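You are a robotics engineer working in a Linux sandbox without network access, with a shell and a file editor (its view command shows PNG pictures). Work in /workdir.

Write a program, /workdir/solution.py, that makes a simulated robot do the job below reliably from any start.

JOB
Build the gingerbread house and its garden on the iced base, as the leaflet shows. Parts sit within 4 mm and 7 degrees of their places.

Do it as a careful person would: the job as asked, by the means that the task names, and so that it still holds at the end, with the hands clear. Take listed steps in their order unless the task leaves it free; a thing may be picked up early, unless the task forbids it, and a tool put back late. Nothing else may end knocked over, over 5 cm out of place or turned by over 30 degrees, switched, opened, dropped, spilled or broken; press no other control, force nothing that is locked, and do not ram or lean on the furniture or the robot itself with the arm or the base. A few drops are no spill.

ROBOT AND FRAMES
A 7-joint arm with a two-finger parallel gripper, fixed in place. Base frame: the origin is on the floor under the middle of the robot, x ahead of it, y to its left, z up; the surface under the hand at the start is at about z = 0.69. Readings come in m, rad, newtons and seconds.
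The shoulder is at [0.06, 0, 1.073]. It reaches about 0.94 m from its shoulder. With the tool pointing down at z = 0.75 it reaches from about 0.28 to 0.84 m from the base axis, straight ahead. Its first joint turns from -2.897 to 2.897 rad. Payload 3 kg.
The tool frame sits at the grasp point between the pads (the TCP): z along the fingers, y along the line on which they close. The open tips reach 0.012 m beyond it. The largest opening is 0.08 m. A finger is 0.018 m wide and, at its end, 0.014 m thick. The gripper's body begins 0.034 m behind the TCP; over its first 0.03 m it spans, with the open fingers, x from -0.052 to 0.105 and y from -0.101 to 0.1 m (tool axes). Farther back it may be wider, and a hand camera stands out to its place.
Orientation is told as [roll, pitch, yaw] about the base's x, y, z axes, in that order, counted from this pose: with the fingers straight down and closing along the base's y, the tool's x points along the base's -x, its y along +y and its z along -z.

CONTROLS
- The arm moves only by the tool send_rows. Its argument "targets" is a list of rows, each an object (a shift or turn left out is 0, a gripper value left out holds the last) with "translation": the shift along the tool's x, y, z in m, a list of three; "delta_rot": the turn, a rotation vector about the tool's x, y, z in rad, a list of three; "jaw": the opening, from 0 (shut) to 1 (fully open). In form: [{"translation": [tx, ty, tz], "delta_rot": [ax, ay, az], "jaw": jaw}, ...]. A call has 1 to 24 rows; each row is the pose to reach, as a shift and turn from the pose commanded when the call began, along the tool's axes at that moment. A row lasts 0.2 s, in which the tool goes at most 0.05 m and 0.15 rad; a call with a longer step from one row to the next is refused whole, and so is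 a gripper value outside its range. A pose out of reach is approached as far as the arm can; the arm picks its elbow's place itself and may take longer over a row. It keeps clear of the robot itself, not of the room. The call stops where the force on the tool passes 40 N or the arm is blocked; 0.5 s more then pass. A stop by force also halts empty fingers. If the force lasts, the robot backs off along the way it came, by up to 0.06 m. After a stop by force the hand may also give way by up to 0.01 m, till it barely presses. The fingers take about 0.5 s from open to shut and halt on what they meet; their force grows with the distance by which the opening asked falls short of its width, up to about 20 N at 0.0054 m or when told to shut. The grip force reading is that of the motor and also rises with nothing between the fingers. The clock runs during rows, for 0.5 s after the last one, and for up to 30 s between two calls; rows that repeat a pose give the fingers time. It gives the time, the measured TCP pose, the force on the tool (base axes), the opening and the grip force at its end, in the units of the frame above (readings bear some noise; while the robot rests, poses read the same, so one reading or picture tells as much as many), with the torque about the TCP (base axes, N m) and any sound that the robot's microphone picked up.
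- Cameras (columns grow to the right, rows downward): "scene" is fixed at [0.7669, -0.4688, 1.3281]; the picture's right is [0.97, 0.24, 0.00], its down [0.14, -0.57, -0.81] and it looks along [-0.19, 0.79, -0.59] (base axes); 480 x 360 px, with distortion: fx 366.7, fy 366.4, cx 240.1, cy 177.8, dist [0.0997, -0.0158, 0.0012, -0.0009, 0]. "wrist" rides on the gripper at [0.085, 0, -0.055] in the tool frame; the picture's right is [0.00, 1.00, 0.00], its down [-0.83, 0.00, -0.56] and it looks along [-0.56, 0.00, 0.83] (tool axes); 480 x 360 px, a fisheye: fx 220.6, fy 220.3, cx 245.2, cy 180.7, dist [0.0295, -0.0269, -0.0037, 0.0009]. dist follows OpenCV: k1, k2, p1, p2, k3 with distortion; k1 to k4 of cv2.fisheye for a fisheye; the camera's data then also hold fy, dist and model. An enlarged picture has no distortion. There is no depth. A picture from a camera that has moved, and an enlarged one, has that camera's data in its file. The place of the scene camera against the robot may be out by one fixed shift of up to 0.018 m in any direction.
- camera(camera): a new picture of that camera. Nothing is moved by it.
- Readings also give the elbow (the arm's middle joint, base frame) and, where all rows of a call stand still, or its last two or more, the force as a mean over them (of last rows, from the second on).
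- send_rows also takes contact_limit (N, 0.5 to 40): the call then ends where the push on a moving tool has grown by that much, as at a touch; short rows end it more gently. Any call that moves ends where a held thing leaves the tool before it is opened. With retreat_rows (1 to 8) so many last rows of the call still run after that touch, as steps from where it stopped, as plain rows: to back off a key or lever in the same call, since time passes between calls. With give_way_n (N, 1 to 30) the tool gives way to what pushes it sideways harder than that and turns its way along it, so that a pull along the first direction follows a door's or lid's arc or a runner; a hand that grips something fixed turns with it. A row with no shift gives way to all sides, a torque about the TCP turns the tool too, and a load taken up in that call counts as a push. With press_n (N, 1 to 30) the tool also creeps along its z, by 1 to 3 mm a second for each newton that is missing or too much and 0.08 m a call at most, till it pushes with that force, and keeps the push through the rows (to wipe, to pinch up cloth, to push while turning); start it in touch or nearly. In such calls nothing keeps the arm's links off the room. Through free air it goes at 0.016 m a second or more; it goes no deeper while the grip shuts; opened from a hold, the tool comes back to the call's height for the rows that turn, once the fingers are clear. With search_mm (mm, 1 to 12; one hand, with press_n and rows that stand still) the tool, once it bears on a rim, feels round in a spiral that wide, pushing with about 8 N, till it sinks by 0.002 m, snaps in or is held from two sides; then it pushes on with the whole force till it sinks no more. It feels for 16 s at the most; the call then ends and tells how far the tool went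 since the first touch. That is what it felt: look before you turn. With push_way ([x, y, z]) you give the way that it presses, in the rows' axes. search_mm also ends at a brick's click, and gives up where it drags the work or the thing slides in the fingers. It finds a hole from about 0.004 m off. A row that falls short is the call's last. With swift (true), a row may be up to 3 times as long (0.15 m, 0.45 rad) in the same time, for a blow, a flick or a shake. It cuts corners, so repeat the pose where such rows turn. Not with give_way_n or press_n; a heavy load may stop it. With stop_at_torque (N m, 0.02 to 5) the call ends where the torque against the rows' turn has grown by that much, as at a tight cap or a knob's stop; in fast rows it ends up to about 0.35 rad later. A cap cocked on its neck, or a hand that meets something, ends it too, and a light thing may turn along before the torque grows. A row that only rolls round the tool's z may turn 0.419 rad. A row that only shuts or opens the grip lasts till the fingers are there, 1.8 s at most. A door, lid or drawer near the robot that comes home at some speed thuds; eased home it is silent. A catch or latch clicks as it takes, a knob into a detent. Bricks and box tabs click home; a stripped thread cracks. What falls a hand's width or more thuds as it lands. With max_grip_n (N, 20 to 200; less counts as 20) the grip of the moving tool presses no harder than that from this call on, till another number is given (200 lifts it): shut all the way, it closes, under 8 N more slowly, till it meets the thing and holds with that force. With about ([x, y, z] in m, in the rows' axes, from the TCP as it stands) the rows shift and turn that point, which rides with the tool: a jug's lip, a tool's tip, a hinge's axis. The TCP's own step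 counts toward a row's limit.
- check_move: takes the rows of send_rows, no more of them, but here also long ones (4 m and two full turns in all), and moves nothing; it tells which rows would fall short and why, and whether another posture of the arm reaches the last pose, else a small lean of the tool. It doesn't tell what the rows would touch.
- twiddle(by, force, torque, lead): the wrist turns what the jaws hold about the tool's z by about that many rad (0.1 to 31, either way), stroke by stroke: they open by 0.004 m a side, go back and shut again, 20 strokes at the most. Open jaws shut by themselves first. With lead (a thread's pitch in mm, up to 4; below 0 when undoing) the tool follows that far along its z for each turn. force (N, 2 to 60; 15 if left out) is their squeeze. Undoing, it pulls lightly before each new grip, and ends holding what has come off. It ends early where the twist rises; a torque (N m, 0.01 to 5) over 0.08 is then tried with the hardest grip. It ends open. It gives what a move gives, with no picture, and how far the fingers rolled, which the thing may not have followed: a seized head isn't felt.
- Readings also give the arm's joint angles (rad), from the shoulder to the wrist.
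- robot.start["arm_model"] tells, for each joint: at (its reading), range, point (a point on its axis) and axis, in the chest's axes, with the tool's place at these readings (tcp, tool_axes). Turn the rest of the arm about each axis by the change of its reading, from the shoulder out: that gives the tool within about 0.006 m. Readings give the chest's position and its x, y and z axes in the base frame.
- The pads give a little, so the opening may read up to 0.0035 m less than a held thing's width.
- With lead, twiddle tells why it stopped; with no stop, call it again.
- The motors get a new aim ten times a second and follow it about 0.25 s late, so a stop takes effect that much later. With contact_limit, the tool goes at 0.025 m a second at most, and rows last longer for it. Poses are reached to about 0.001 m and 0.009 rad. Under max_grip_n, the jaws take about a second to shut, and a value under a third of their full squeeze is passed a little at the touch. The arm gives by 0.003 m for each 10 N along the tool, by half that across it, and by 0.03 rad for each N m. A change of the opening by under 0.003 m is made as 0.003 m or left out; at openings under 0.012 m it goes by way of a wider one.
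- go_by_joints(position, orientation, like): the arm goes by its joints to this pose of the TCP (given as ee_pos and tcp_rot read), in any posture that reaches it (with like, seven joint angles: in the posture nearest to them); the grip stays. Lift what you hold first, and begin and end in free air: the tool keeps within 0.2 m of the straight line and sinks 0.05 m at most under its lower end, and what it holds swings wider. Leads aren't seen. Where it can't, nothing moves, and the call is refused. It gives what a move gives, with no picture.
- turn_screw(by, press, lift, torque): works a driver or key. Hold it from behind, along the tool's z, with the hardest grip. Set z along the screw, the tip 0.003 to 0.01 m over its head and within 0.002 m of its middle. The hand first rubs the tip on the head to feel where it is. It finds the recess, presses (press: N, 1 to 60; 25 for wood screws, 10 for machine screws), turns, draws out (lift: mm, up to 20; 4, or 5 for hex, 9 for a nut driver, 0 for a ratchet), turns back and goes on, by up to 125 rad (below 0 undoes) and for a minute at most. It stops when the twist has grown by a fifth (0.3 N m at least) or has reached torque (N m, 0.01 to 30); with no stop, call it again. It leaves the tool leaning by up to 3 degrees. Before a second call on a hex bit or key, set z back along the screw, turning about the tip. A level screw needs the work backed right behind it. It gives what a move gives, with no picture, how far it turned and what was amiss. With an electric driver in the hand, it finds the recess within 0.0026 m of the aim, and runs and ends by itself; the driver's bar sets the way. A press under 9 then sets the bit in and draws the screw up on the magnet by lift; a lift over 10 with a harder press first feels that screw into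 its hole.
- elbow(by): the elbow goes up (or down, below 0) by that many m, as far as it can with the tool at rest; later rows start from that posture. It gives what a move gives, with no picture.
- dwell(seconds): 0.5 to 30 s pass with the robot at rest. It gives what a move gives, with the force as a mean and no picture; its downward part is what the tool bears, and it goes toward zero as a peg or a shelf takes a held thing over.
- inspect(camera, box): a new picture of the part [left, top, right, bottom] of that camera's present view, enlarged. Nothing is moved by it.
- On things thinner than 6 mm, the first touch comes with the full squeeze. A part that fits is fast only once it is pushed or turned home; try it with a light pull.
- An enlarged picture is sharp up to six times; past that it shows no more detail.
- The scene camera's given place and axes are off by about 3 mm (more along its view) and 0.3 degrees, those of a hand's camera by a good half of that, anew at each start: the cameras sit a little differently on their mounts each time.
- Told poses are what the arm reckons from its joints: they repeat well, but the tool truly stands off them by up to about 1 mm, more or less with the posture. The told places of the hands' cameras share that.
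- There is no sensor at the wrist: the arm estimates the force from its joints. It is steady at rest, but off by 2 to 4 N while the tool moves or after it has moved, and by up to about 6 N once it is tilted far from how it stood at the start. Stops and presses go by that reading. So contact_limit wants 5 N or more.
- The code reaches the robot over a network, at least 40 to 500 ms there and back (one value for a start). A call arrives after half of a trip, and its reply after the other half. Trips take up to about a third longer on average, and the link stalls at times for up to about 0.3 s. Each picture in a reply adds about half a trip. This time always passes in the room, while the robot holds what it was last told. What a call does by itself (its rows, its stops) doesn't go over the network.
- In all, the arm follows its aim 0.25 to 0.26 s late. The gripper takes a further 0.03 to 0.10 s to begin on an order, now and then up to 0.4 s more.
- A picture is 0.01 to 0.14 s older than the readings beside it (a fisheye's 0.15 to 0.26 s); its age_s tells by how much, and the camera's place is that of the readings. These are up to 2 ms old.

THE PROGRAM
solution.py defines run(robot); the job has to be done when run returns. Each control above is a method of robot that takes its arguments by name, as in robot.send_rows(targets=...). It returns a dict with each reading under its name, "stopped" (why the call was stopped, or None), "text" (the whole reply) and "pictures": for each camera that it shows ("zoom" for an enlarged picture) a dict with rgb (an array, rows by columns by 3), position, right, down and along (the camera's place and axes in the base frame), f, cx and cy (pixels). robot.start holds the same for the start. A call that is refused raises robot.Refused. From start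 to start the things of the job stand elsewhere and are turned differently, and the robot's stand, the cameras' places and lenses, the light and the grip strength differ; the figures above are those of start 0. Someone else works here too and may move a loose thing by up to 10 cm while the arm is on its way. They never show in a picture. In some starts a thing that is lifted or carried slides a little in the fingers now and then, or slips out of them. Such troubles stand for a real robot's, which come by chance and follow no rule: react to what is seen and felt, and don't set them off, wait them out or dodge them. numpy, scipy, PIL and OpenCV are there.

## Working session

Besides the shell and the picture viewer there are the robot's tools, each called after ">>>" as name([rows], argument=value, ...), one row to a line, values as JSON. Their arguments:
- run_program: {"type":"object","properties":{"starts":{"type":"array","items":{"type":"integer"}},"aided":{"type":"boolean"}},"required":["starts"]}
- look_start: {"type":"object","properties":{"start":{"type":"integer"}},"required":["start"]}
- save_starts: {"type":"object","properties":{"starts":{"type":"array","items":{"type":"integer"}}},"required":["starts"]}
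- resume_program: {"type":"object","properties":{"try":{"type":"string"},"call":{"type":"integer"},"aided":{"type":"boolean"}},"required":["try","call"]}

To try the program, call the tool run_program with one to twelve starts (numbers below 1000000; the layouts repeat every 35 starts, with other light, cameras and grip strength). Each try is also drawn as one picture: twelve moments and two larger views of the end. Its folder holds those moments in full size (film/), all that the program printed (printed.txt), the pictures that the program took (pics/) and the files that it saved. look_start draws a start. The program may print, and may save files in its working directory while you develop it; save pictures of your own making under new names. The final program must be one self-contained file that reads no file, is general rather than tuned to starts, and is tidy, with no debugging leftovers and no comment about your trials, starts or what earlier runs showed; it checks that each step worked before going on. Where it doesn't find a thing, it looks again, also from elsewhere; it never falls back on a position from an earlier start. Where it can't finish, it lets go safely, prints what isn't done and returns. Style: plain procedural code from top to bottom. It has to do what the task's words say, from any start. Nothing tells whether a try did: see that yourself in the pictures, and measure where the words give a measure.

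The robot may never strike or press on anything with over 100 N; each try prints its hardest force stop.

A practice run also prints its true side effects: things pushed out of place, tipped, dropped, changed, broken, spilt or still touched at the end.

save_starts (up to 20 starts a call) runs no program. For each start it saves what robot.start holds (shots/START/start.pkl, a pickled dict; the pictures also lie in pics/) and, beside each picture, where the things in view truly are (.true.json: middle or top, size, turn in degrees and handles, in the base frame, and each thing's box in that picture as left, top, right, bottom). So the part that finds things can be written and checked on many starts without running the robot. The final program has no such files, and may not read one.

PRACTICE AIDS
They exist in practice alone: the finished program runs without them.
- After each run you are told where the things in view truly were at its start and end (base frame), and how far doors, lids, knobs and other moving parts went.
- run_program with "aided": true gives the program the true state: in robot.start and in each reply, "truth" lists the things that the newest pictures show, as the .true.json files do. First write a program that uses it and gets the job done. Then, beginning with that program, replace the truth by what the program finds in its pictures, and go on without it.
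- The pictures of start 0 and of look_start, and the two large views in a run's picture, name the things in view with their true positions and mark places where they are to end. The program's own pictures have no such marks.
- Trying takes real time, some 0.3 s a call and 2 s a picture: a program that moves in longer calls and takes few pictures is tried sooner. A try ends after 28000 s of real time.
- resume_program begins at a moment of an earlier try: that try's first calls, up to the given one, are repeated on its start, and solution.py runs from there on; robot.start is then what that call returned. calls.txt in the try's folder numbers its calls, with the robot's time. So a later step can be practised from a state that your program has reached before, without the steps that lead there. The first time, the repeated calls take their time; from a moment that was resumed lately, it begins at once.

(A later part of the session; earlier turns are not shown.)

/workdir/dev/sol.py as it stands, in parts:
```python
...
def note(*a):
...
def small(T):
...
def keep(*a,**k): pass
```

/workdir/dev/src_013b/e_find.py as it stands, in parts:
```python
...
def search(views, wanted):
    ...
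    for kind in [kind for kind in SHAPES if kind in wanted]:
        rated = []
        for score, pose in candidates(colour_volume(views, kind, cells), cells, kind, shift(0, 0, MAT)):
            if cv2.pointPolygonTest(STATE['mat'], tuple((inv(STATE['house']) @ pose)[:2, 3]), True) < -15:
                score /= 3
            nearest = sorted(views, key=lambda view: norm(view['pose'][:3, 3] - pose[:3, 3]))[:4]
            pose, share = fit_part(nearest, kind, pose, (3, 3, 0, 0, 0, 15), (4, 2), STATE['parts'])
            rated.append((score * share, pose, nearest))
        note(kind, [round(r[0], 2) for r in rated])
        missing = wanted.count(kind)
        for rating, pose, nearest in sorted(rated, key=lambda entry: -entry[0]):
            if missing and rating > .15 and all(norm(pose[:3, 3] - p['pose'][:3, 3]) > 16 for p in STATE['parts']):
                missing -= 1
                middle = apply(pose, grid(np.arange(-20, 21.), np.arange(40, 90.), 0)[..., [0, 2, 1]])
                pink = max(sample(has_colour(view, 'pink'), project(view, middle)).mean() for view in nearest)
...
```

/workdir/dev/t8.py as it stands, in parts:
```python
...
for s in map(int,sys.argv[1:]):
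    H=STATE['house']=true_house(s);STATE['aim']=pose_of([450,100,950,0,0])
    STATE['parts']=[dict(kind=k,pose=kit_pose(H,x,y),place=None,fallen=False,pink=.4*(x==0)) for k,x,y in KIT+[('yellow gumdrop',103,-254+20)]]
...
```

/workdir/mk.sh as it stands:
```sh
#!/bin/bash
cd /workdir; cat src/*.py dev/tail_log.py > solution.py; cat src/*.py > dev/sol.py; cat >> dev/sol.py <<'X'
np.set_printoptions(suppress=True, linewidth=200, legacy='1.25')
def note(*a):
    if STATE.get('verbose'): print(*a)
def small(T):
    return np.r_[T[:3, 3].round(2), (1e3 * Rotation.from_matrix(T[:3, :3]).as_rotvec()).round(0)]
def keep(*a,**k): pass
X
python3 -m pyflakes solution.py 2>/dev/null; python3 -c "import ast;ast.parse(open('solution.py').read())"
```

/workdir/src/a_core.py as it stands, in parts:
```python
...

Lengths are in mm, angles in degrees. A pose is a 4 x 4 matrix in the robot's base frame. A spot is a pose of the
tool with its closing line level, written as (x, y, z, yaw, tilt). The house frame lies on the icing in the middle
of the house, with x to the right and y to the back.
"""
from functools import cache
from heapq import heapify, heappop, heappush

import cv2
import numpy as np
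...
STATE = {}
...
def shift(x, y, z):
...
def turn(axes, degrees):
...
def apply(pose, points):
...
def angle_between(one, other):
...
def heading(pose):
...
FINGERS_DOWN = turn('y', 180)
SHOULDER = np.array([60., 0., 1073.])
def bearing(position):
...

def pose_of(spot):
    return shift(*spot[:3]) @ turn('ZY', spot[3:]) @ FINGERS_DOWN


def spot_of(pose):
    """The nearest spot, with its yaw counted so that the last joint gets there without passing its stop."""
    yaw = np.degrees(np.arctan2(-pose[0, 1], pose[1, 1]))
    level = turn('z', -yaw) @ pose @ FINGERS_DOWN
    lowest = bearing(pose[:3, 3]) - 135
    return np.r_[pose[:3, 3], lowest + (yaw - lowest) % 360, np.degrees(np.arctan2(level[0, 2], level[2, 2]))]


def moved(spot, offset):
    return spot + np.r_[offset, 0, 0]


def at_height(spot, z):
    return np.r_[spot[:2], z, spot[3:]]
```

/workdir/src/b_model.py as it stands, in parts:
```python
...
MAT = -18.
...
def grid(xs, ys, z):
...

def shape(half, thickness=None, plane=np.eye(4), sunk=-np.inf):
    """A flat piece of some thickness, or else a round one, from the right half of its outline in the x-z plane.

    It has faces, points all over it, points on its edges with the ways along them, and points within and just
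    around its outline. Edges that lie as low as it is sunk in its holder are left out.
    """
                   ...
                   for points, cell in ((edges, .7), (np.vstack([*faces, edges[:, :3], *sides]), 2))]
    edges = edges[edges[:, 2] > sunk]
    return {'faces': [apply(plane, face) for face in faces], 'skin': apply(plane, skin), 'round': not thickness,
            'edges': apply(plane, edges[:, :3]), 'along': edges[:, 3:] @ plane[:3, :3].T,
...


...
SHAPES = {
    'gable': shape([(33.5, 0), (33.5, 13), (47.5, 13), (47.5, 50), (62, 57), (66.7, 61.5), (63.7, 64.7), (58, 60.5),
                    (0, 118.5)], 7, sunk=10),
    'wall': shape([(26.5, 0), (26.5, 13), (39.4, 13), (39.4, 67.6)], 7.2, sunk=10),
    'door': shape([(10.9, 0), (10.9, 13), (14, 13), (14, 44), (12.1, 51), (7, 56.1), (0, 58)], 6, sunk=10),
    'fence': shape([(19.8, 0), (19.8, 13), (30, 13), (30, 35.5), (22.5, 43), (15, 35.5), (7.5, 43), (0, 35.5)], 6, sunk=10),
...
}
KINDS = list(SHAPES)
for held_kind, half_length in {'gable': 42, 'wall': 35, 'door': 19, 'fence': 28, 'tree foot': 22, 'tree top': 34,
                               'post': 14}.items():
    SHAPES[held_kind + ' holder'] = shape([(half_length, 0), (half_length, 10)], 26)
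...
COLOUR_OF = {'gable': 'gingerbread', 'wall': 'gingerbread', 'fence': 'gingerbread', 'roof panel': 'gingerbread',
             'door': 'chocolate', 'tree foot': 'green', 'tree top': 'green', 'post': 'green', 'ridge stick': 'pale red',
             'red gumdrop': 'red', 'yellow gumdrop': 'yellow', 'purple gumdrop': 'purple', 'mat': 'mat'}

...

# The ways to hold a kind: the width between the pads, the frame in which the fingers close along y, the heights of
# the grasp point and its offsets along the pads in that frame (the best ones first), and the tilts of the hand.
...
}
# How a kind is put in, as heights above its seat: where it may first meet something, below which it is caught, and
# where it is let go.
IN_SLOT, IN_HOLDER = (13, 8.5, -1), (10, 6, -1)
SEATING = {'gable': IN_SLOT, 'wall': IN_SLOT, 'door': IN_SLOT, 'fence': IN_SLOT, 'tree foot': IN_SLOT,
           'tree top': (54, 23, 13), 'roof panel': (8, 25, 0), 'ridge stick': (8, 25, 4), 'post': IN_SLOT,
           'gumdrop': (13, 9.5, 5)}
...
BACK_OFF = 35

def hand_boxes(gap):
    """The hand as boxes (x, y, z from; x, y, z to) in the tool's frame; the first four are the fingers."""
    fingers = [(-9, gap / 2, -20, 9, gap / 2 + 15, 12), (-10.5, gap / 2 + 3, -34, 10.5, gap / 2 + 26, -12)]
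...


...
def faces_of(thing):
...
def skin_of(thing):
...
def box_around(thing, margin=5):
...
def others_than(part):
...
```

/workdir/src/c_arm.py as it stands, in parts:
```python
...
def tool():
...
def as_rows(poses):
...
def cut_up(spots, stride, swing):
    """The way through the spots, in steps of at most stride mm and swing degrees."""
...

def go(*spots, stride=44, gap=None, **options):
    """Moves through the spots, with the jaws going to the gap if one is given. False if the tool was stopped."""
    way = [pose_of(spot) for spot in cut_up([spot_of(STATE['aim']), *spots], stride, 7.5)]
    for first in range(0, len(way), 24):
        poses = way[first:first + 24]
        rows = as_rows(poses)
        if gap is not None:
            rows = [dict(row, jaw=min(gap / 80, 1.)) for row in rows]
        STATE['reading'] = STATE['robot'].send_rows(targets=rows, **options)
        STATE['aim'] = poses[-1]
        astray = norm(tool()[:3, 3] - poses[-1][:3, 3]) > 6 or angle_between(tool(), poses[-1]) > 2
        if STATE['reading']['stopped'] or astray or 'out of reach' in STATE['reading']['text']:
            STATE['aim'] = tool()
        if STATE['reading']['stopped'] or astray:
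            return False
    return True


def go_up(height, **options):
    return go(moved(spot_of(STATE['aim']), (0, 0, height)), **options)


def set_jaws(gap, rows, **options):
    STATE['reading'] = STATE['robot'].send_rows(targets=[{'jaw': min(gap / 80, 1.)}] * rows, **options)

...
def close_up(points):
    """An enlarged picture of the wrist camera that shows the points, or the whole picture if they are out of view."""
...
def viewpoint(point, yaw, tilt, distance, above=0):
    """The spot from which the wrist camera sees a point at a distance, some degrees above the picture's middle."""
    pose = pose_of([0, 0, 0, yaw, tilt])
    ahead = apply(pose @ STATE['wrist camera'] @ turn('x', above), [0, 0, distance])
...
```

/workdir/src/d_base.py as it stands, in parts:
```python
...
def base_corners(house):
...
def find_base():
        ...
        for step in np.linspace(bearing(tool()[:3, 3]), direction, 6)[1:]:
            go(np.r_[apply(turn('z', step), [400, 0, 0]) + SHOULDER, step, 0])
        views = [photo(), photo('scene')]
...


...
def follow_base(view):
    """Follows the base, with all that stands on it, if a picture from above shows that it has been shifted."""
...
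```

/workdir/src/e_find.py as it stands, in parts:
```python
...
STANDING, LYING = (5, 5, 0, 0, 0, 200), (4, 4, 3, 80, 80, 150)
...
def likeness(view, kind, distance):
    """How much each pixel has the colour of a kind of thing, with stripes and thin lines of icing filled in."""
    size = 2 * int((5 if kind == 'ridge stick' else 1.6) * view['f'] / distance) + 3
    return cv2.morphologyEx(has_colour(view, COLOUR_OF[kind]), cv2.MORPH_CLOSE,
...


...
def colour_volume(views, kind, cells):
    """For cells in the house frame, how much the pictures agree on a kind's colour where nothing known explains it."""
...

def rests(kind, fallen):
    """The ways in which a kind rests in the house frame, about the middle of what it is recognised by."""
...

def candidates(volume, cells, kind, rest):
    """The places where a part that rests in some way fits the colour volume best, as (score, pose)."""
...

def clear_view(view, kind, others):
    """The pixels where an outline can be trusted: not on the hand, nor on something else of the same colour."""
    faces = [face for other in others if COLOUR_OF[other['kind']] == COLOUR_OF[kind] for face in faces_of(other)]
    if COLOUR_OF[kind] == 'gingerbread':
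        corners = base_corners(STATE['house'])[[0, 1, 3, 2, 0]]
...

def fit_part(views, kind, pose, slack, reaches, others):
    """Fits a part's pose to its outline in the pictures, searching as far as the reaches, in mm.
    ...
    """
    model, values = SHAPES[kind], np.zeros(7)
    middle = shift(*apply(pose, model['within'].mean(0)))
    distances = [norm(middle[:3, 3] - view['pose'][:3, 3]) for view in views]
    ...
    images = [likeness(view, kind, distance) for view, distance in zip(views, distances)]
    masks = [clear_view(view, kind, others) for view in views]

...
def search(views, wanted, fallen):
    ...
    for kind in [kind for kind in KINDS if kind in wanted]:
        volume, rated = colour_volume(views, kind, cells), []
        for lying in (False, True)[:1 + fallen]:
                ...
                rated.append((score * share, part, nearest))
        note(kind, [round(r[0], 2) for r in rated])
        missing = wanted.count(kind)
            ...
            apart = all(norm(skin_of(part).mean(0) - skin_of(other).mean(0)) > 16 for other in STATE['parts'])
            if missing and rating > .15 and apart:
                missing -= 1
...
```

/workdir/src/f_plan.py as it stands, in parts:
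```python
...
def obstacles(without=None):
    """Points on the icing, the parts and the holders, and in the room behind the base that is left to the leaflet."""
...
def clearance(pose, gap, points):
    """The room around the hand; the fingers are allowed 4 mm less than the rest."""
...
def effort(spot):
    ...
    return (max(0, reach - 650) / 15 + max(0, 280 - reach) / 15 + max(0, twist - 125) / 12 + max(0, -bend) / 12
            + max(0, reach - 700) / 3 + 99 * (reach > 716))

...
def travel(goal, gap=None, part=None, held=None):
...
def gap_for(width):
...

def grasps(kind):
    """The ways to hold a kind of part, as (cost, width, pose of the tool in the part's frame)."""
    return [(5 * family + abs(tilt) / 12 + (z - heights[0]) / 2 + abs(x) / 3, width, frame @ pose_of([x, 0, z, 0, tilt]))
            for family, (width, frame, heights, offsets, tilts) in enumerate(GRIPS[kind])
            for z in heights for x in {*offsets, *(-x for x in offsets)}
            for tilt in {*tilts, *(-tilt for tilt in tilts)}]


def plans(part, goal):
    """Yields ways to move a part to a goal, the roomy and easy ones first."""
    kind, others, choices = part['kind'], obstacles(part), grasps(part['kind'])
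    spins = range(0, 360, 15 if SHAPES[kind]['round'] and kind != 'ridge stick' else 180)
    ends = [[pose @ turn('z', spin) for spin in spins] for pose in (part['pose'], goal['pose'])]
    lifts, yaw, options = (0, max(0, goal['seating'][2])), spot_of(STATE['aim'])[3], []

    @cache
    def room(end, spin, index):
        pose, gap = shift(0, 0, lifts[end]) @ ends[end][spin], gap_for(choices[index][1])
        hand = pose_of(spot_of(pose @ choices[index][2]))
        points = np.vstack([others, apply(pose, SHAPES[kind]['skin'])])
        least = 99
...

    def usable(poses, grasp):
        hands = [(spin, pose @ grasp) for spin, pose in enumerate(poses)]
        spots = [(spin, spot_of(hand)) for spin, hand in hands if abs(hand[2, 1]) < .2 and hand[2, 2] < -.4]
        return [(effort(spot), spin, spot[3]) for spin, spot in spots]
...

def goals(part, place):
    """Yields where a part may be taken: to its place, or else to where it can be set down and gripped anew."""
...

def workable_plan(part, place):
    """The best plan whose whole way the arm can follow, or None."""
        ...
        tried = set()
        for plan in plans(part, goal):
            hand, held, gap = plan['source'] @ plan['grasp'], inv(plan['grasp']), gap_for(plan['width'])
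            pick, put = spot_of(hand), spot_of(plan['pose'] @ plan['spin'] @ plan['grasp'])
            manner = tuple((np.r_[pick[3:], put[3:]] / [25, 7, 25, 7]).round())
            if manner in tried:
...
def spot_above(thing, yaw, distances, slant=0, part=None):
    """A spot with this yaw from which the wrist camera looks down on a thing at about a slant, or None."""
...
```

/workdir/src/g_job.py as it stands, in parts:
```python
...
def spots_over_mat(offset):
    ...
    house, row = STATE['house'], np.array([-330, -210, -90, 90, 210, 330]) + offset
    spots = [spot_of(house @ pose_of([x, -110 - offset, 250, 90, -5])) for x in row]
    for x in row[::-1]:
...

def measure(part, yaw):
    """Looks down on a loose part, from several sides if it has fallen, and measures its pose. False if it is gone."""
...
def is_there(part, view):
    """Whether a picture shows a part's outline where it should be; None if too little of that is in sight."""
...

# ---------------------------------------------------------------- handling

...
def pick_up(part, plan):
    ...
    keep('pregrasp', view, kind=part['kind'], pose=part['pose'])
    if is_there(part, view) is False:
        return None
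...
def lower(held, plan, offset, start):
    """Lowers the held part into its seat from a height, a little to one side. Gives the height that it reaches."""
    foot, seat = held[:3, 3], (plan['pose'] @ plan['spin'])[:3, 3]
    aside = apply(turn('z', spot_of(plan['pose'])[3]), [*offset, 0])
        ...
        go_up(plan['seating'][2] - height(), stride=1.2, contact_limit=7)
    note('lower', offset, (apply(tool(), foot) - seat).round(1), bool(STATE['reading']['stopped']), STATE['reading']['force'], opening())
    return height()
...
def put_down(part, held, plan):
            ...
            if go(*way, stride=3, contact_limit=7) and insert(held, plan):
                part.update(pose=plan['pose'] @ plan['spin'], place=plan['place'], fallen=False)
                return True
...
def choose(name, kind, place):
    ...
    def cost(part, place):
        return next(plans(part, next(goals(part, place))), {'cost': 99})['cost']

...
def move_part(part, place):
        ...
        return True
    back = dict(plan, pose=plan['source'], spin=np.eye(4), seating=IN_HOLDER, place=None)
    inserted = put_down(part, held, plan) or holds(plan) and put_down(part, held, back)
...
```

View /tmp/a.png

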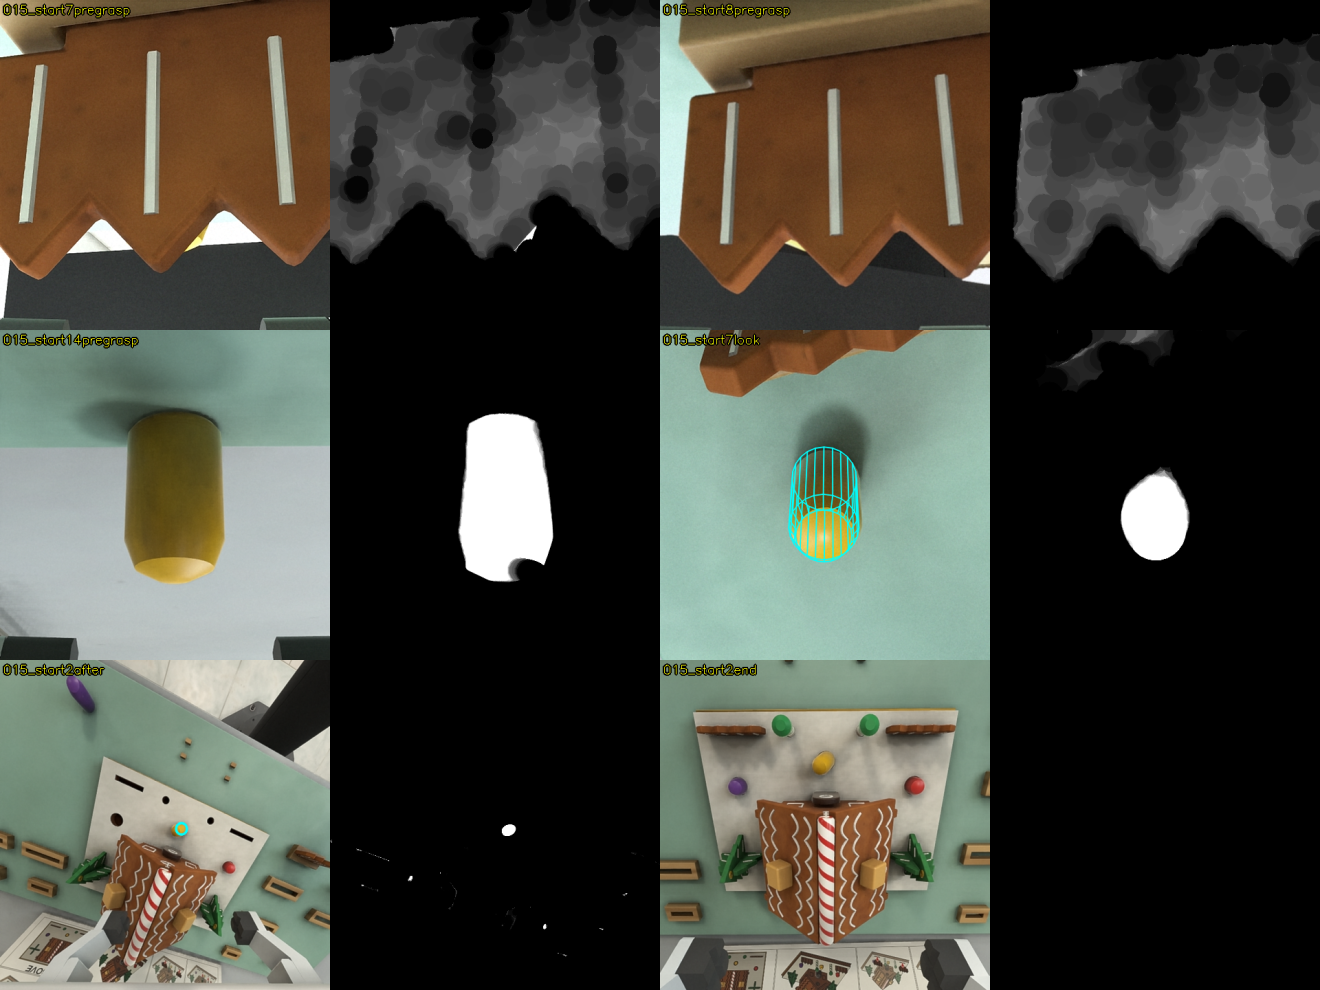

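```bash
cd /workdir && cp -r src dev/src_015 && python3 - <<'X'
def sub(f,a,b):
    s=open(f).read(); assert s.count(a)==1,(f,a,s.count(a)); open(f,'w').write(s.replace(a,b))
def between(f,a,b,new):
    s=open(f).read(); i=s.index(a); j=s.index(b,i) if b else len(s); open(f,'w').write(s[:i]+new+s[j:])
f='src/a_core.py'
sub(f,"""A spot is a pose of the
tool with its closing line level, written as (x, y, z, yaw, tilt). The house frame lies on the icing in the middle
of the house, with x to the right and y to the back.""","""A spot is a pose of the
tool, written as (x, y, z, yaw, tilt, roll). The house frame lies on the icing in the middle of the house, with x to
the right and y to the back.""")
between(f,"def pose_of(spot):","def at_height",'''def pose_of(spot):
    return shift(*spot[:3]) @ turn('ZYX', spot[3:]) @ FINGERS_DOWN


def spot_of(pose):
    """The spot of a pose, with its yaw counted so that the last joint gets there without passing its stop."""
    yaw, tilt, roll = Rotation.from_matrix((pose @ FINGERS_DOWN)[:3, :3]).as_euler('ZYX', degrees=True)
    lowest = bearing(pose[:3, 3]) - 135
    return np.r_[pose[:3, 3], lowest + (yaw - lowest) % 360, tilt, roll]


def moved(spot, offset):
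    return spot + np.r_[offset, 0, 0, 0]


''')
f='src/b_model.py'
sub(f,"def shape(half, thickness=None, plane=np.eye(4), sunk=-np.inf):","def shape(half, thickness=None, plane=np.eye(4)):")
sub(f,"around its outline. Edges that lie as low as it is sunk in its holder are left out.","around its outline.")
sub(f,"    edges = edges[edges[:, 2] > sunk]\n","")
s=open(f).read().replace(", sunk=10)",")"); open(f,'w').write(s)
sub(f,"KINDS = list(SHAPES)\n","KINDS = list(SHAPES)\nSHAPES['lying post'] = shape([(4.75, 0), (4.75, 54), (7.5, 57), (7.5, 67), (5, 70)])\n")
between(f,"# The ways to hold a kind","# How a kind is put in",'''
def ends(height):
    """The frame in which the fingers close on the top and the bottom of a part."""
    return shift(0, 0, height / 2) @ turn('zy', [90, 90])


# The ways to hold a kind, the best ones first: the width between the pads, the frame in which the fingers close along
# y, the heights of the grasp point in that frame, its offsets toward the side that the hand leans to, and the tilts of
# the hand. Without offsets, the fingers reach as deep as they can when the part is lying down.
FACES, EDGES = np.eye(4), turn('z', 90)
UPRIGHT, CORNER, SLANTED, FLAT = (0, 12, 18, 24, 30, 38, 46), (45, 38, 52), (39, 61, 35, 43, 57), (90, 75, 105, 60, 120)
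GRIPS = {
    'gable': [(8, FACES, (92, 96, 100), (0,), UPRIGHT)],
    'wall': [(8, FACES, (54, 57, 60), (0, 8, -8), UPRIGHT), (8, FACES, (54,), (26,), CORNER),
             (68, ends(67.6), (14,), (), SLANTED), (68, ends(67.6), (0,), (), FLAT)],
    'door': [(28, EDGES, (34, 38), (9, 11), UPRIGHT), (6, FACES, (46,), (9,), CORNER),
             (28, EDGES, (38,), (), SLANTED + FLAT), (58, ends(58), (0,), (), FLAT)],
    'fence': [(6, FACES, (31, 34), (0, 8, -8), UPRIGHT), (6, FACES, (32,), (22,), CORNER),
              (60, EDGES, (30, 32), (), SLANTED + FLAT), (43, ends(43), (0,), (), FLAT)],
    'tree foot': [(6, FACES, (42, 45, 48), (0, 5, -5), UPRIGHT), (43, EDGES, (36,), (), SLANTED + FLAT),
                  (67, ends(67), (0,), (), FLAT)],
    'tree top': [(6, FACES, (57, 60, 63), (0,), UPRIGHT), (31, EDGES, (43,), (), SLANTED + FLAT),
                 (74, ends(74), (0,), (), FLAT)],
    'roof panel': [(22, FACES, (23, 26), (0,), (0, 15)), (16, EDGES, (24,), (0,), (0, 15, 30))],
    'ridge stick': [(12, FACES, (14.5, 16), (0, 12, -12), (0,)), (12, FACES, (16, 18), (0, 24, 40), (0, 20))],
    'post': [(10, FACES, (42,), (0, 3), UPRIGHT), (15, FACES, (60, 63, 66), (0, 3, 6), UPRIGHT),
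             (15, FACES, (63,), (), SLANTED + FLAT), (70, ends(70), (0,), (), FLAT)],
    'gumdrop': [(17, FACES, (25, 27, 29), (0, 4), UPRIGHT), (17, FACES, (25, 29), (), SLANTED),
                (17, FACES, (12,), (), FLAT), (17, FACES, (0,), (), (141, 135, 119)), (29, ends(29), (0,), (), FLAT)],
}
''')
sub(f,"IN_SLOT, IN_HOLDER = (13, 8.5, -1), (10, 6, -1)","IN_SLOT, IN_HOLDER, ON_MAT = (13, 8.5, -1), (10, 6, -1), (10, 20, 1)")
f='src/c_arm.py'
between(f,"def go(*spots","def go_up",'''def go(*spots, stride=44, gap=None, **options):
    """Moves through the spots, with the jaws going to the gap if one is given. False if the tool was stopped.

    Where the arm falls a little short, it is asked to go on from there.
    """
    way, shortfalls = cut_up([spot_of(STATE['aim']), *spots], stride, 7.5), 0
    while way:
        poses = [pose_of(spot) for spot in way[:24]]
        rows = as_rows(poses)
        if gap is not None:
            rows = [dict(row, jaw=min(gap / 80, 1.)) for row in rows]
        STATE['reading'] = STATE['robot'].send_rows(targets=rows, **options)
        misses = [norm(tool()[:3, 3] - pose[:3, 3]) + 3 * angle_between(tool(), pose) for pose in poses]
        if STATE['reading']['stopped'] or misses[-1] > 10 or 'out of reach' in STATE['reading']['text']:
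            STATE['aim'], shortfalls = tool(), shortfalls + 1
            if STATE['reading']['stopped'] or min(misses) > 14 or shortfalls > 5:
                return False
            way = cut_up([spot_of(tool()), *way[np.argmin(misses):]], stride, 7.5)
        else:
            STATE['aim'], way = poses[-1], way[24:]
    return True


''')
sub(f,"pose_of([0, 0, 0, yaw, tilt])","pose_of([0, 0, 0, yaw, tilt, 0])")
sub('src/d_base.py',"+ SHOULDER, step, 0])","+ SHOULDER, step, 0, 0])")
sub('src/g_job.py',"250, 90, -5])","250, 90, -5, 0])")

f='src/e_find.py'
sub(f,"""    size = 2 * int((5 if kind == 'ridge stick' else 1.6) * view['f'] / distance) + 3""","""    size = 2 * int((5 if kind in ('ridge stick', 'lying post') else 1.6) * view['f'] / distance) + 3""")
sub('src/b_model.py',"'purple gumdrop': 'purple', 'mat': 'mat'}","'purple gumdrop': 'purple', 'mat': 'mat',\n             'lying post': 'green'}")
between(f,"def rests(kind, fallen):","def candidates",'''def looks_of(kind, fallen):
    """The shape by which a part is recognised."""
    return 'lying post' if kind == 'post' and fallen else kind


def rests(kind, fallen):
    """The ways in which a kind rests in the house frame: upright on the mat, or else in all ways that it may land."""
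    if not fallen:
        return [shift(0, 0, MAT)]
    sides = [np.eye(4)] if kind in ('roof panel', 'ridge stick') else [turn('x', 90), np.eye(4), turn('y', 180)]
    sides += [turn('y', 90)] if kind in ('wall', 'door', 'fence') else []
    sides = [side @ shift(*-SHAPES[kind]['within'].mean(0)) for side in sides]
    return [shift(0, 0, floor - apply(side, SHAPES[kind]['skin'])[:, 2].min()) @ side
            for side in sides for floor in (MAT, 0, MAT + 6)[:3 if side is sides[0] else 2]]


''')
between(f,"def clear_view(","    if COLOUR_OF[kind] == 'gingerbread'",'''def clear_view(view, part):
    """The pixels where a part's outline can be trusted: not on the hand, nor on things before it or of its colour."""
    def distance(thing):
        return norm(skin_of(thing).mean(0) - view['pose'][:3, 3])

    kind = part['kind']
    faces = [face for other in others_than(part) for face in faces_of(other)
             if COLOUR_OF[other['kind']] == COLOUR_OF[kind] or distance(other) < distance(part)]
''')
sub(f,"""    faces = [face for other in others_than(part) for face in faces_of(other)
             if COLOUR_OF[other['kind']] == COLOUR_OF[kind] or distance(other) < distance(part)]
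""","""    faces = [face for other in others_than(part)
             if COLOUR_OF[other['kind']] == COLOUR_OF[kind] or distance(other) < distance(part)
             for face in faces_of(other)]
""")
sub(f,"def fit_part(views, kind, pose, slack, reaches, others):","def fit_part(views, part, pose, slack, reaches):")
sub(f,"""    model, values = SHAPES[kind], np.zeros(7)
""","""    kind, values = looks_of(part['kind'], part['fallen']), np.zeros(7)
    in_holder = kind + ' holder' in SHAPES and not part['fallen']
    rim = 0 if part['place'] is not None else MAT + 10 if in_holder else -np.inf
    bare = apply(inv(STATE['house']) @ pose, SHAPES[kind]['edges'])[:, 2] > rim
    model = dict(SHAPES[kind], edges=SHAPES[kind]['edges'][bare], along=SHAPES[kind]['along'][bare])
""")
sub(f,"clear_view(view, kind, others) for","clear_view(view, part) for")
between(f,"        volume, rated = colour_volume(views, kind, cells), []","        note(kind",'''        rated = []
        for lying in (False, True)[:1 + fallen]:
            looks = looks_of(kind, lying)
            volume = colour_volume(views, looks, cells)
            for score, pose in [spot for rest in rests(looks, lying) for spot in candidates(volume, cells, looks, rest)]:
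                if cv2.pointPolygonTest(STATE['mat'], tuple((inv(STATE['house']) @ pose)[:2, 3]), True) < -15:
                    score /= 1.5 if fallen else 3
                nearest = sorted(views, key=lambda view: norm(view['pose'][:3, 3] - pose[:3, 3]))[:4]
                slack, reaches = (LYING, (6, 4, 2)) if lying else ((3, 3, 0, 0, 0, 15), (4, 2))
                part = {'kind': kind, 'pose': pose, 'place': None, 'fallen': lying}
                part['pose'], share, _ = fit_part(nearest, part, pose, slack, reaches)
                rated.append((score * share, part, nearest))
''')
sub(f,"note(kind, [round(r[0], 2) for r in rated])","note(kind, sorted([round(r[0], 2) for r in rated])[::-1][:8])")
sub(f,"rating > .15 and apart","rating > (.25 if fallen else .15) and apart")

f='src/f_plan.py'
between(f,"def grasps(kind):","def plans(",'''@cache
def grasps(kind):
    """The ways to hold a kind of part, as (cost, width, pose of the tool in the part's frame)."""
    found = []
    for family, (width, frame, heights, offsets, tilts) in enumerate(GRIPS[kind]):
        for z, tilt in product(heights, tilts):
            tip = np.abs(apply(turn('y', tilt), [(9, 0, 12), (-9, 0, 12)])[:, 0]).max()
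            for x in offsets or [tip + 1.2 - SHAPES[kind]['skin'][:, 1].max()]:
                cost = 5 * family + (z - heights[0]) / 2 + (tilt / 12 + abs(x) / 3 if offsets else tilts.index(tilt) / 2)
                found += [(cost, width, frame @ pose_of([side * x, 0, z, 0, side * tilt, 0]))
                          for side in (1, -1)[:1 + bool(x or tilt)]]
    return found


''')
sub('src/a_core.py',"from heapq import heapify, heappop, heappush\n","from heapq import heapify, heappop, heappush\nfrom itertools import product\n")
sub(f,'''def plans(part, goal):
    """Yields ways to move a part to a goal, the roomy and easy ones first."""''','''def plans(part, source, goal):
    """Yields ways to move a part from a pose to a goal, the roomy and easy ones first."""''')
sub(f,"    ends = [[pose @ turn('z', spin) for spin in spins] for pose in (part['pose'], goal['pose'])]","    poses = [[pose @ turn('z', spin) for spin in spins] for pose in (source, goal['pose'])]")
s=open(f).read().replace("ends[","poses["); open(f,'w').write(s)
sub(f,"        hand = pose_of(spot_of(pose @ choices[index][2]))\n","        hand = pose @ choices[index][2]\n")
sub(f,"""    def usable(poses, grasp):
        hands = [(spin, pose @ grasp) for spin, pose in enumerate(poses)]
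        spots = [(spin, spot_of(hand)) for spin, hand in hands if abs(hand[2, 1]) < .2 and hand[2, 2] < -.4]""","""    def usable(end, grasp):
        hands = [(spin, pose @ grasp) for spin, pose in enumerate(poses[end])]
        spots = [(spin, spot_of(hand)) for spin, hand in hands if abs(hand[2, 1]) < .5 and hand[2, 2] < -.4]""")
sub(f,"usable(poses[0], grasp)","usable(0, grasp)"); sub(f,"usable(poses[1], grasp)","usable(1, grasp)")
sub(f,"""            + max(0, reach - 700) / 3 + 99 * (reach > 716))""","""            + max(0, -22 - bend) / 3 + abs(spot[5]) / 4 + max(0, reach - 700) / 3 + 99 * (reach > 716))""")
between(f,"def goals(part, place):","def workable_plan",'''def seats(part, place):
    """Yields the goals in which a part stands upright: its place, then the empty holders that take it."""
    kind = part['kind']
    uphill = shift(4 * np.sign(place[2, 0]), 0, 0) if kind == 'roof panel' else np.eye(4)
    yield {'pose': STATE['house'] @ place @ uphill, 'seating': SEATING[kind], 'place': place, 'fallen': False}
    for holder in sorted(STATE['holders'], key=lambda holder: norm(holder['pose'][:2, 3])):
        if all(norm(skin_of(other) - holder['pose'][:3, 3], axis=1).min() > 12 for other in STATE['parts']):
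            if holder['kind'] == kind + ' holder':
                yield {'pose': holder['pose'], 'seating': IN_HOLDER, 'place': None, 'fallen': False}
            if holder['kind'] == 'gable holder' and kind == 'wall' and abs(part['pose'][2, 1]) > .7:
                for spin in (0, 180):
                    on_side = turn('z', spin) @ shift(-40.3, 0, 39.4) @ turn('y', 90)
                    yield {'pose': holder['pose'] @ on_side, 'seating': IN_HOLDER, 'place': None, 'fallen': True}


def free_patches(part):
    """The two places on the mat, in the house frame, that leave the most room around a part and are easy to reach."""
    points = apply(inv(STATE['house']), obstacles(part))
    points = points[points[:, 2] < 150]
    size = norm(np.ptp(SHAPES[part['kind']]['skin'], axis=0)) / 2

    def merit(patch):
        apart = norm(points[:, :2] - patch[:2], axis=1)
        if min(apart.min(), cv2.pointPolygonTest(STATE['mat'], tuple(patch[:2]), True) - 15) < size + 8:
            return -np.inf
        return min(160, (apart + 4 * np.maximum(0, 10 - points[:, 2])).min()) - abs(norm(apply(STATE['house'], patch)[:2]) - 560) / 3

    patches = sorted(((merit(patch), tuple(patch)) for patch in
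                      grid(np.arange(-460, 461, 20), np.arange(-260, 121, 20), 0).reshape(-1, 3)), reverse=True)
    patches = [np.array(patch) for worth, patch in patches if worth > -np.inf]
    return patches[:1] + [patch for patch in patches if norm(patch - patches[0]) > 150][:1]


def goals(part, place):
    """Yields where a part may be taken: to a seat, or else to a free patch of the mat from which it can go on."""
    yield from seats(part, place)
    kind, stops = part['kind'], []
    resting = [rests(kind, True)[0]] + ([shift(0, 0, MAT)] if 'gumdrop' in kind else [])
    for patch, rest, yaw in product(free_patches(part), resting, range(0, 360, 45)):
        pose = STATE['house'] @ shift(*patch) @ turn('z', yaw) @ rest
        if yaw == 0 or rest is resting[0]:
            onward = (next(plans(part, pose, seat), None) for seat in seats(part, place))
            stops += [(plan['cost'], pose) for plan in islice(filter(None, onward), 1)]
    note('stops', [round(c, 1) for c, _ in stops])
    for _, pose in sorted(stops, key=lambda stop: stop[0]):
        yield {'pose': pose, 'seating': ON_MAT, 'place': None, 'fallen': True}


''')
sub('src/a_core.py',"import product","import islice, product")
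sub(f,"for plan in plans(part, goal):","for plan in plans(part, part['pose'], goal):")
sub(f,"[25, 7, 25, 7]","[25, 7, 20, 25, 7, 20]")

f='src/g_job.py'
between(f,"def measure(part, yaw):","# ---------------------------------------------------------------- handling",'''def pictures_of(part, yaw, angles, count):
    """Yields up to so many close pictures of a part, each at a swing of the hand from the yaw and at a slant."""
    for swing, slant in angles:
        spot = spot_above(part, yaw + swing, (130, 160, 200, 250), slant) if count else None
        if spot is not None and travel(spot, 80):
            count -= 1
            yield close_up(box_around(part))


def measure(part, yaw):
    """Looks down on a loose part, from several sides if it has fallen, and measures its pose. False if it is gone."""
    if part['fallen']:
        middle = shift(*SHAPES[looks_of(part['kind'], True)]['within'].mean(0))
        angles, slack = ((-80, 25), (80, 25), (0, 25), (0, 0), (-40, 25), (40, 25)), LYING
        guesses = [part['pose'], part['pose'] @ middle @ turn('y', 180) @ inv(middle)]
        guesses = guesses[:1 if part['kind'] in ('roof panel', 'ridge stick') else 2]
    else:
        angles, slack, guesses = ((0, 0), (40, 0), (-40, 0)), STANDING, [part['pose']]
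    views = list(pictures_of(part, yaw, angles, 4 if part['fallen'] else 1))
    for view in views: keep('look', view, kind=part['kind'], pose=part['pose'], fallen=part['fallen'])
    if not views:
        return False
    fits = [fit_part(views, part, guess, slack, (6, 4, 2.5, 1.5, 1)) for guess in guesses]
    note('look', len(views), [(round(f[1], 2), small(inv(g) @ f[0])) for f, g in zip(fits, guesses)])
    part['pose'], share, _ = max(fits, key=lambda fit: fit[1])
    for floor in (MAT, 0):
        above = skin_of(part)[:, 2].min() - STATE['house'][2, 3] - floor
        if abs(above) < 3:
            part['pose'] = shift(0, 0, -above) @ part['pose'] if part['fallen'] else part['pose']
    return share > .45


def is_gone(part, view):
    """Whether a picture shows where a part should be, but not its outline."""
    _, share, shown = fit_part([view], part, part['pose'], (2, 2, 0, 0, 0, 20), (3, 2, 1.5))
    note('there', round(share, 2), shown)
    return shown > 30 and share < .4


def stands(part):
    """Checks from two sides that a part is where it was put, and follows the base if that has been shifted."""
    views = []
    for view in pictures_of(part, spot_of(STATE['aim'])[3], ((0, 10), (-70, 30), (70, 30), (-35, 30), (35, 30)), 2):
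        keep('after', view, kind=part['kind'], target=part['pose'], place=part['place'], fallen=part['fallen'])
        views.append(view)
        if len(views) == 1 and part['place'] is not None:
            follow_base(close_up(base_corners(STATE['house'])))
    if not views:
        return True
    pose, share, shown = fit_part(views, part, part['pose'], (2, 2, 2, 40, 40, 40), (5, 3, 2, 1.5))
    astray = norm(skin_of(dict(part, pose=pose)) - skin_of(part), axis=1).max()
    note('stands', len(views), round(share, 2), shown, round(astray, 1))
    return shown < 30 or share > .4 and astray < 7


''')
sub(f,"if is_there(part, view) is False:","if is_gone(part, view):")
between(f,"    foot, seat = held","    note('lower'",'''    foot, target = held[:3, 3], plan['pose'] @ plan['spin']
    seat, aside = target[:3, 3], apply(turn('z', heading(plan['pose'] @ EDGES) - 90), [*offset, 0])

    def height():
        return apply(tool(), foot)[2] - seat[2]

    if go_up(start - height(), stride=3, contact_limit=7):
        go(moved(spot_of(target @ inv(held)), aside + [0, 0, start]), stride=3)
        settle(foot, seat + aside + [0, 0, start])
        go_up(plan['seating'][2] - height(), stride=1.2, contact_limit=7)
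''')
sub(f,"place=plan['place'], fallen=False)","place=plan['place'], fallen=plan['fallen'])")
sub(f,"next(plans(part, next(goals(part, place))), {'cost': 99})","next(plans(part, part['pose'], next(seats(part, place))), {'cost': 99})")
sub(f,"seating=IN_HOLDER, place=None)","seating=ON_MAT if part['fallen'] else IN_HOLDER,\n                place=None, fallen=part['fallen'])")
X
sed -i 's/pose_of(\[450,100,950,0,0\])/pose_of([450,100,950,0,0,0])/' dev/t8.py; ./mk.sh; cd dev; python3 t8.py 0 1 2| cut -c1-150
```

```text
0 heart gable       8 [ 0.  0. 92.] tilt 0 0 tw 76 106 yawH 180 post [589.  39.] [540.  34.] 0.9 [7.5 7.5] True 0.3
0 window gable      8 [ 0.  0. 92.] tilt 0 0 tw 85 108 yawH 180 post [495.  28.] [454.  25.] 0.0 [7.5 7.5] True 0.2
0 left wall         8 [ 0.  0. 54.] tilt 0 0 tw 72 13 yawH 90 post [468.  21.] [493.  24.] 1.7 [10.4  6.2] True 1.0
0 right wall        8 [ 0.  0. 54.] tilt 0 0 tw 84 21 yawH 90 post [420.  16.] [517.  27.] 2.5 [10.4  6. ] True 0.3
0 door              28 [ 0. 11. 34.] tilt 30 30 tw 177 199 yawH 270 post [518. -14.] [392. -29.] 17.8 [10.   5.8] True 1.5
0 left tree foot    6 [ 0.  0. 45.] tilt 24 24 tw 125 97 yawH 180 post [690.  38.] [500.  23.] 6.8 [ 7.5 10. ] True 4.1
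0 right tree foot   6 [ 0.  0. 48.] tilt 0 0 tw 119 115 yawH 180 post [678.  50.] [554.  31.] 4.9 [ 8. 10.] True 1.6
0 left tree top     6 [ 0.  0. 57.] tilt 0 0 tw 122 7 yawH 90 post [622.  41.] [495.  26.] 0.6 [10.  8.] True 0.5
0 right tree top    6 [ 0.  0. 57.] tilt -12 -12 tw -53 25 yawH 90 post [650.  37.] [517.  16.] 2.3 [10.  7.] True 0.3
0 left roof panel   22 [ 0.  0. 23.] tilt 0 -45 tw -52 -77 yawH 0 post [539.  26.] [480.  25.] 0.6 [7.4 7.4] True 0.5
0 right roof panel  22 [ 0.  0. 23.] tilt 0 45 tw -45 -69 yawH 0 post [613.  36.] [585.  67.] 0.0 [7.4 7.4] True 0.4
0 ridge stick       12 [ 0.  0. 14.] tilt 0 0 tw -65 17 yawH 90 post [348.   1.] [493.  33.] 1.2 [6.5 8. ] True 0.2
0 red gumdrop       17 [ 0.  0. 25.] tilt -12 -12 tw 67 -37 yawH 45 post [386.   2.] [405.  -2.] 2.0 [9.9 7.1] True 2.0
0 yellow gumdrop    17 [-4.  0. 25.] tilt -24 -24 tw -77 20 yawH 90 post [322.  -5.] [379. -23.] 7.0 [9.1 6.7] True 19.9
0 purple gumdrop    17 [ 0.  0. 25.] tilt -12 -12 tw 57 58 yawH 120 post [411.   2.] [471.  11.] 1.2 [9.9 7.5] True 1.4
0 left post         10 [ 0.  0. 42.] tilt -30 -30 tw 9 47 yawH 120 post [704.  21.] [349. -20.] 9.8 [7.3 7.3] True 13.5
0 right post        10 [ 0.  0. 42.] tilt -30 -30 tw 12 70 yawH 135 post [657.  10.] [398.   2.] 3.9 [7.3 7.3] True 1.8
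0 left fence        6 [ 0.  0. 31.] tilt 12 12 tw 69 100 yawH 180 post [426.  19.] [376.   6.] 1.3 [10.   8.6] True 1.2
0 right fence       6 [ 0.  0. 31.] tilt -12 -12 tw 84 120 yawH 180 post [365.   5.] [460.  25.] 1.0 [9.  8.6] True 0.4
1 heart gable       8 [ 0.  0. 92.] tilt 0 0 tw 87 123 yawH 180 post [452.  24.] [491.  29.] 0.6 [7.5 7.5] True 0.2
1 window gable      8 [ 0.  0. 92.] tilt 0 0 tw 102 128 yawH 180 post [387.  18.] [418.  21.] 0.0 [7.5 7.5] True 0.2
1 left wall         8 [ 0.  0. 54.] tilt 0 0 tw 86 31 yawH 90 post [331.   6.] [438.  18.] 1.7 [10.4  6.2] True 0.9
1 right wall        8 [ 0.  0. 54.] tilt 0 0 tw -76 39 yawH 90 post [318.   4.] [487.  24.] 2.5 [10.4  6. ] True 0.4
1 door              28 [ 0. 11. 38.] tilt 30 30 tw 191 220 yawH 270 post [419. -27.] [370. -22.] 20.9 [10.   8.2] True 1.3
1 left tree foot    6 [ 0.  0. 45.] tilt 24 24 tw 138 115 yawH 180 post [684.  31.] [408.   3.] 6.4 [ 7.5 10. ] True 3.2
1 right tree foot   6 [ 0.  0. 48.] tilt 0 0 tw 133 132 yawH 180 post [668.  48.] [535.  29.] 4.2 [ 8. 10.] True 1.1
1 left tree top     6 [ 0.  0. 57.] tilt 0 0 tw 137 25 yawH 90 post [621.  41.] [421.  19.] 0.6 [10.  8.] True 0.5
1 right tree top    6 [ 0.  0. 57.] tilt -12 -12 tw -39 42 yawH 90 post [660.  36.] [504.  17.] 3.0 [10.  7.] True 0.3
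1 left roof panel   22 [ 0.  0. 23.] tilt 0 45 tw 145 121 yawH 180 post [561.  29.] [387.  -6.] 1.1 [7.4 7.4] True 0.6
1 right roof panel  22 [ 0.  0. 23.] tilt 0 -45 tw 150 129 yawH 180 post [655.  43.] [595.  78.] 0.3 [7.4 7.4] True 0.4
1 ridge stick       12 [ 0.  0. 14.] tilt 0 0 tw 141 35 yawH 90 post [344.   0.] [450.  29.] 1.2 [6.5 8. ] True 0.3
1 red gumdrop       17 [ 0.  0. 25.] tilt -12 -12 tw 59 0 yawH 60 post [409.   3.] [340. -14.] 2.4 [9.9 7.5] True 2.6
1 yellow gumdrop    17 [ 0.  0. 25.] tilt -30 -30 tw 113 57 yawH 105 post [262.  12.] [374. -13.] 7.6 [9.9 6. ] True 14.4
1 purple gumdrop    17 [ 0.  0. 25.] tilt -12 -12 tw 77 77 yawH 120 post [460.  13.] [476.  16.] 1.1 [9.9 7.5] True 1.4
1 left post         15 [-8.  0. 63.] tilt -39 -39 tw 7 72 yawH 120 post [698.  10.] [338.   0.] 14.2 [ 7.8 10. ] True 10.2
1 right post        10 [ 0.  0. 42.] tilt -30 -30 tw 10 77 yawH 120 post [685.  16.] [398.   8.] 5.9 [7.3 7.3] True 1.7
1 left fence        6 [ 0.  0. 31.] tilt 12 12 tw 86 124 yawH 180 post [282.  -3.] [312.  -9.] 2.4 [10.   8.6] True 1.3
1 right fence       6 [ 0.  0. 31.] tilt -12 -12 tw 107 141 yawH 180 post [282.   1.] [475.  30.] 1.0 [9.  8.6] True 0.4
2 heart gable       8 [ 0.  0. 92.] tilt 0 0 tw 74 107 yawH 180 post [541.  34.] [493.  29.] 0.9 [7.5 7.5] True 0.2
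2 window gable      8 [ 0.  0. 92.] tilt 0 0 tw 85 110 yawH 180 post [447.  23.] [408.  20.] 0.0 [7.5 7.5] True 0.2
2 left wall         8 [ 0.  0. 54.] tilt 0 0 tw 70 14 yawH 90 post [422.  16.] [446.  19.] 1.7 [10.4  6.2] True 0.9
2 right wall        8 [ 0.  0. 54.] tilt 0 0 tw 84 23 yawH 90 post [373.  10.] [472.  22.] 2.5 [10.4  6. ] True 0.3
2 door              28 [ 0. 11. 34.] tilt 30 30 tw 176 201 yawH 270 post [473. -20.] [352. -34.] 20.7 [10.   5.8] True 1.2
2 left tree foot    6 [ 0.  0. 45.] tilt 24 24 tw 127 97 yawH 180 post [649.  28.] [452.  17.] 4.1 [ 7.5 10. ] True 3.1
2 right tree foot   6 [ 0.  0. 48.] tilt 0 0 tw 121 117 yawH 180 post [636.  42.] [510.  26.] 3.0 [ 8. 10.] True 0.9
2 left tree top     6 [ 0.  0. 57.] tilt 0 0 tw 124 7 yawH 90 post [581.  35.] [447.  21.] 0.6 [10.  8.] True 0.5
2 right tree top    6 [ 0.  0. 57.] tilt 0 0 tw 130 27 yawH 90 post [634.  43.] [506.  28.] 1.2 [10.  8.] True 0.3
2 left roof panel   22 [ 0.  0. 23.] tilt 0 -45 tw -49 -76 yawH 0 post [502.  21.] [432.  20.] 0.6 [7.4 7.4] True 0.6
2 right roof panel  22 [ 0.  0. 23.] tilt 0 45 tw -42 -67 yawH 0 post [581.  31.] [545.  64.] 0.0 [7.4 7.4] True 0.4
2 ridge stick       12 [ 0.  0. 14.] tilt 0 0 tw -62 18 yawH 90 post [309.  -5.] [446.  29.] 1.6 [6.5 8. ] True 0.3
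2 red gumdrop       17 [ 0.  0. 25.] tilt -12 -12 tw 71 -36 yawH 45 post [353.  -1.] [360.  -8.] 2.5 [9.9 7.1] True 2.9
2 yellow gumdrop    17 [-4.  0. 25.] tilt -24 -24 tw -79 22 yawH 90 post [284.  -8.] [340. -29.] 9.5 [9.1 6.7] True 24.4
2 purple gumdrop    17 [ 0.  0. 25.] tilt -12 -12 tw 76 61 yawH 120 post [388.   4.] [431.   7.] 1.2 [9.9 7.5] True 1.5
2 left post         10 [ 0.  0. 42.] tilt 0 0 tw 45 19 yawH 90 post [693.  54.] [342.   6.] 4.4 [6. 6.] True 17.0
2 right post        10 [ 0.  0. 42.] tilt -30 -30 tw 12 73 yawH 135 post [668.  12.] [361.   0.] 4.4 [7.3 7.3] True 1.7
2 left fence        6 [ 0.  0. 31.] tilt 12 12 tw 83 101 yawH 180 post [328.   4.] [330.   0.] 1.3 [10.   8.6] True 1.0
2 right fence       6 [ 0.  0. 31.] tilt -12 -12 tw 67 124 yawH 180 post [358.  -1.] [421.  22.] 1.1 [10.   8.6] True 0.5
```

```bash
cd /workdir && python3 - <<'X'
def sub(f,a,b):
    s=open(f).read(); assert s.count(a)==1,(f,a,s.count(a)); open(f,'w').write(s.replace(a,b))
def between(f,a,b,new):
    s=open(f).read(); i=s.index(a); j=s.index(b,i) if b else len(s); open(f,'w').write(s[:i]+new+s[j:])
f='src/f_plan.py'
between(f,"    lifts, yaw, options =","    def usable",'''    yaw, options = spot_of(STATE['aim'])[3], []
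    poses[1] = [shift(0, 0, max(0, goal['seating'][2])) @ pose for pose in poses[1]]
    near = [others[norm(others - pose[:3, 3], axis=1) < 350] for pose in (source, goal['pose'])]

    @cache
    def room(end, spin, index):
        hand, gap = poses[end][spin] @ choices[index][2], gap_for(choices[index][1])
        least = clearance(hand, gap, near[end][::11])
        for back, rise in ((0, 0), (15, 0), (BACK_OFF, 0), (0, 15), (0, 40)):
            if least > 4.2:
                points = near[end] if rise else np.vstack([near[end], apply(poses[end][spin], SHAPES[kind]['skin'])])
                least = min(least, clearance(shift(0, 0, rise) @ hand @ shift(0, 0, -back), gap, points))
        return least

''')
sub('src/b_model.py',"def hand_boxes(gap):","@cache\ndef hand_boxes(gap):")
X
./mk.sh; cd dev; python3 -m cProfile -s tottime t8.py 2 | cut -c1-150 | sed -n '14,17p;20,42p'
```

```text
2 yellow gumdrop    17 [-4.  0. 25.] tilt -24 -24 tw -79 22 yawH 90 post [284.  -8.] [340. -29.] 9.3 [9.1 6.7] True 4.1
2 purple gumdrop    17 [ 0.  0. 25.] tilt -12 -12 tw 76 61 yawH 120 post [388.   4.] [431.   7.] 1.2 [9.9 7.5] True 2.0
2 left post         10 [ 0.  0. 42.] tilt 0 0 tw 45 19 yawH 90 post [693.  54.] [342.   6.] 4.4 [6. 6.] True 14.6
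2 right post        10 [ 0.  0. 42.] tilt -30 -30 tw 12 73 yawH 135 post [668.  12.] [361.   0.] 4.4 [7.3 7.3] True 2.8
         14896685 function calls (14836160 primitive calls) in 38.740 seconds

   Ordered by: internal time

   ncalls  tottime  percall  cumtime  percall filename:lineno(function)
     9280    5.588    0.001   14.050    0.002 sol.py:829(box_distances)
   368373    5.146    0.000    5.146    0.000 {method 'reduce' of 'numpy.ufunc' objects}
    72871    3.450    0.000   12.515    0.000 sol.py:67(spot_of)
    87235    3.183    0.000    3.260    0.000 sol.py:43(apply)
    72871    1.925    0.000    3.870    0.000 numeric.py:2373(isclose)
    72718    1.737    0.000    6.594    0.000 sol.py:342(posture)
    77445    1.681    0.000    2.337    0.000 sol.py:30(turn)
    76697    1.474    0.000    2.073    0.000 _index_tricks_impl.py:344(__getitem__)
   231204    1.196    0.000    3.755    0.000 _linalg.py:2623(norm)
       86    0.869    0.010   31.772    0.369 sol.py:892(plans)
   233768    0.696    0.000    0.967    0.000 _twodim_base_impl.py:176(eye)
    72680    0.654    0.000    7.624    0.000 sol.py:844(effort)
    76386    0.610    0.000    3.373    0.000 sol.py:63(pose_of)
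   291484    0.567    0.000    1.637    0.000 fromnumeric.py:89(_wrapreduction_any_all)
   145589    0.557    0.000    0.557    0.000 sol.py:59(bearing)
    72871    0.442    0.000    0.886    0.000 _linalg.py:2380(det)
  1399375    0.402    0.000    0.407    0.000 {built-in method builtins.isinstance}
     8876    0.367    0.000   20.461    0.002 sol.py:911(usable)
```

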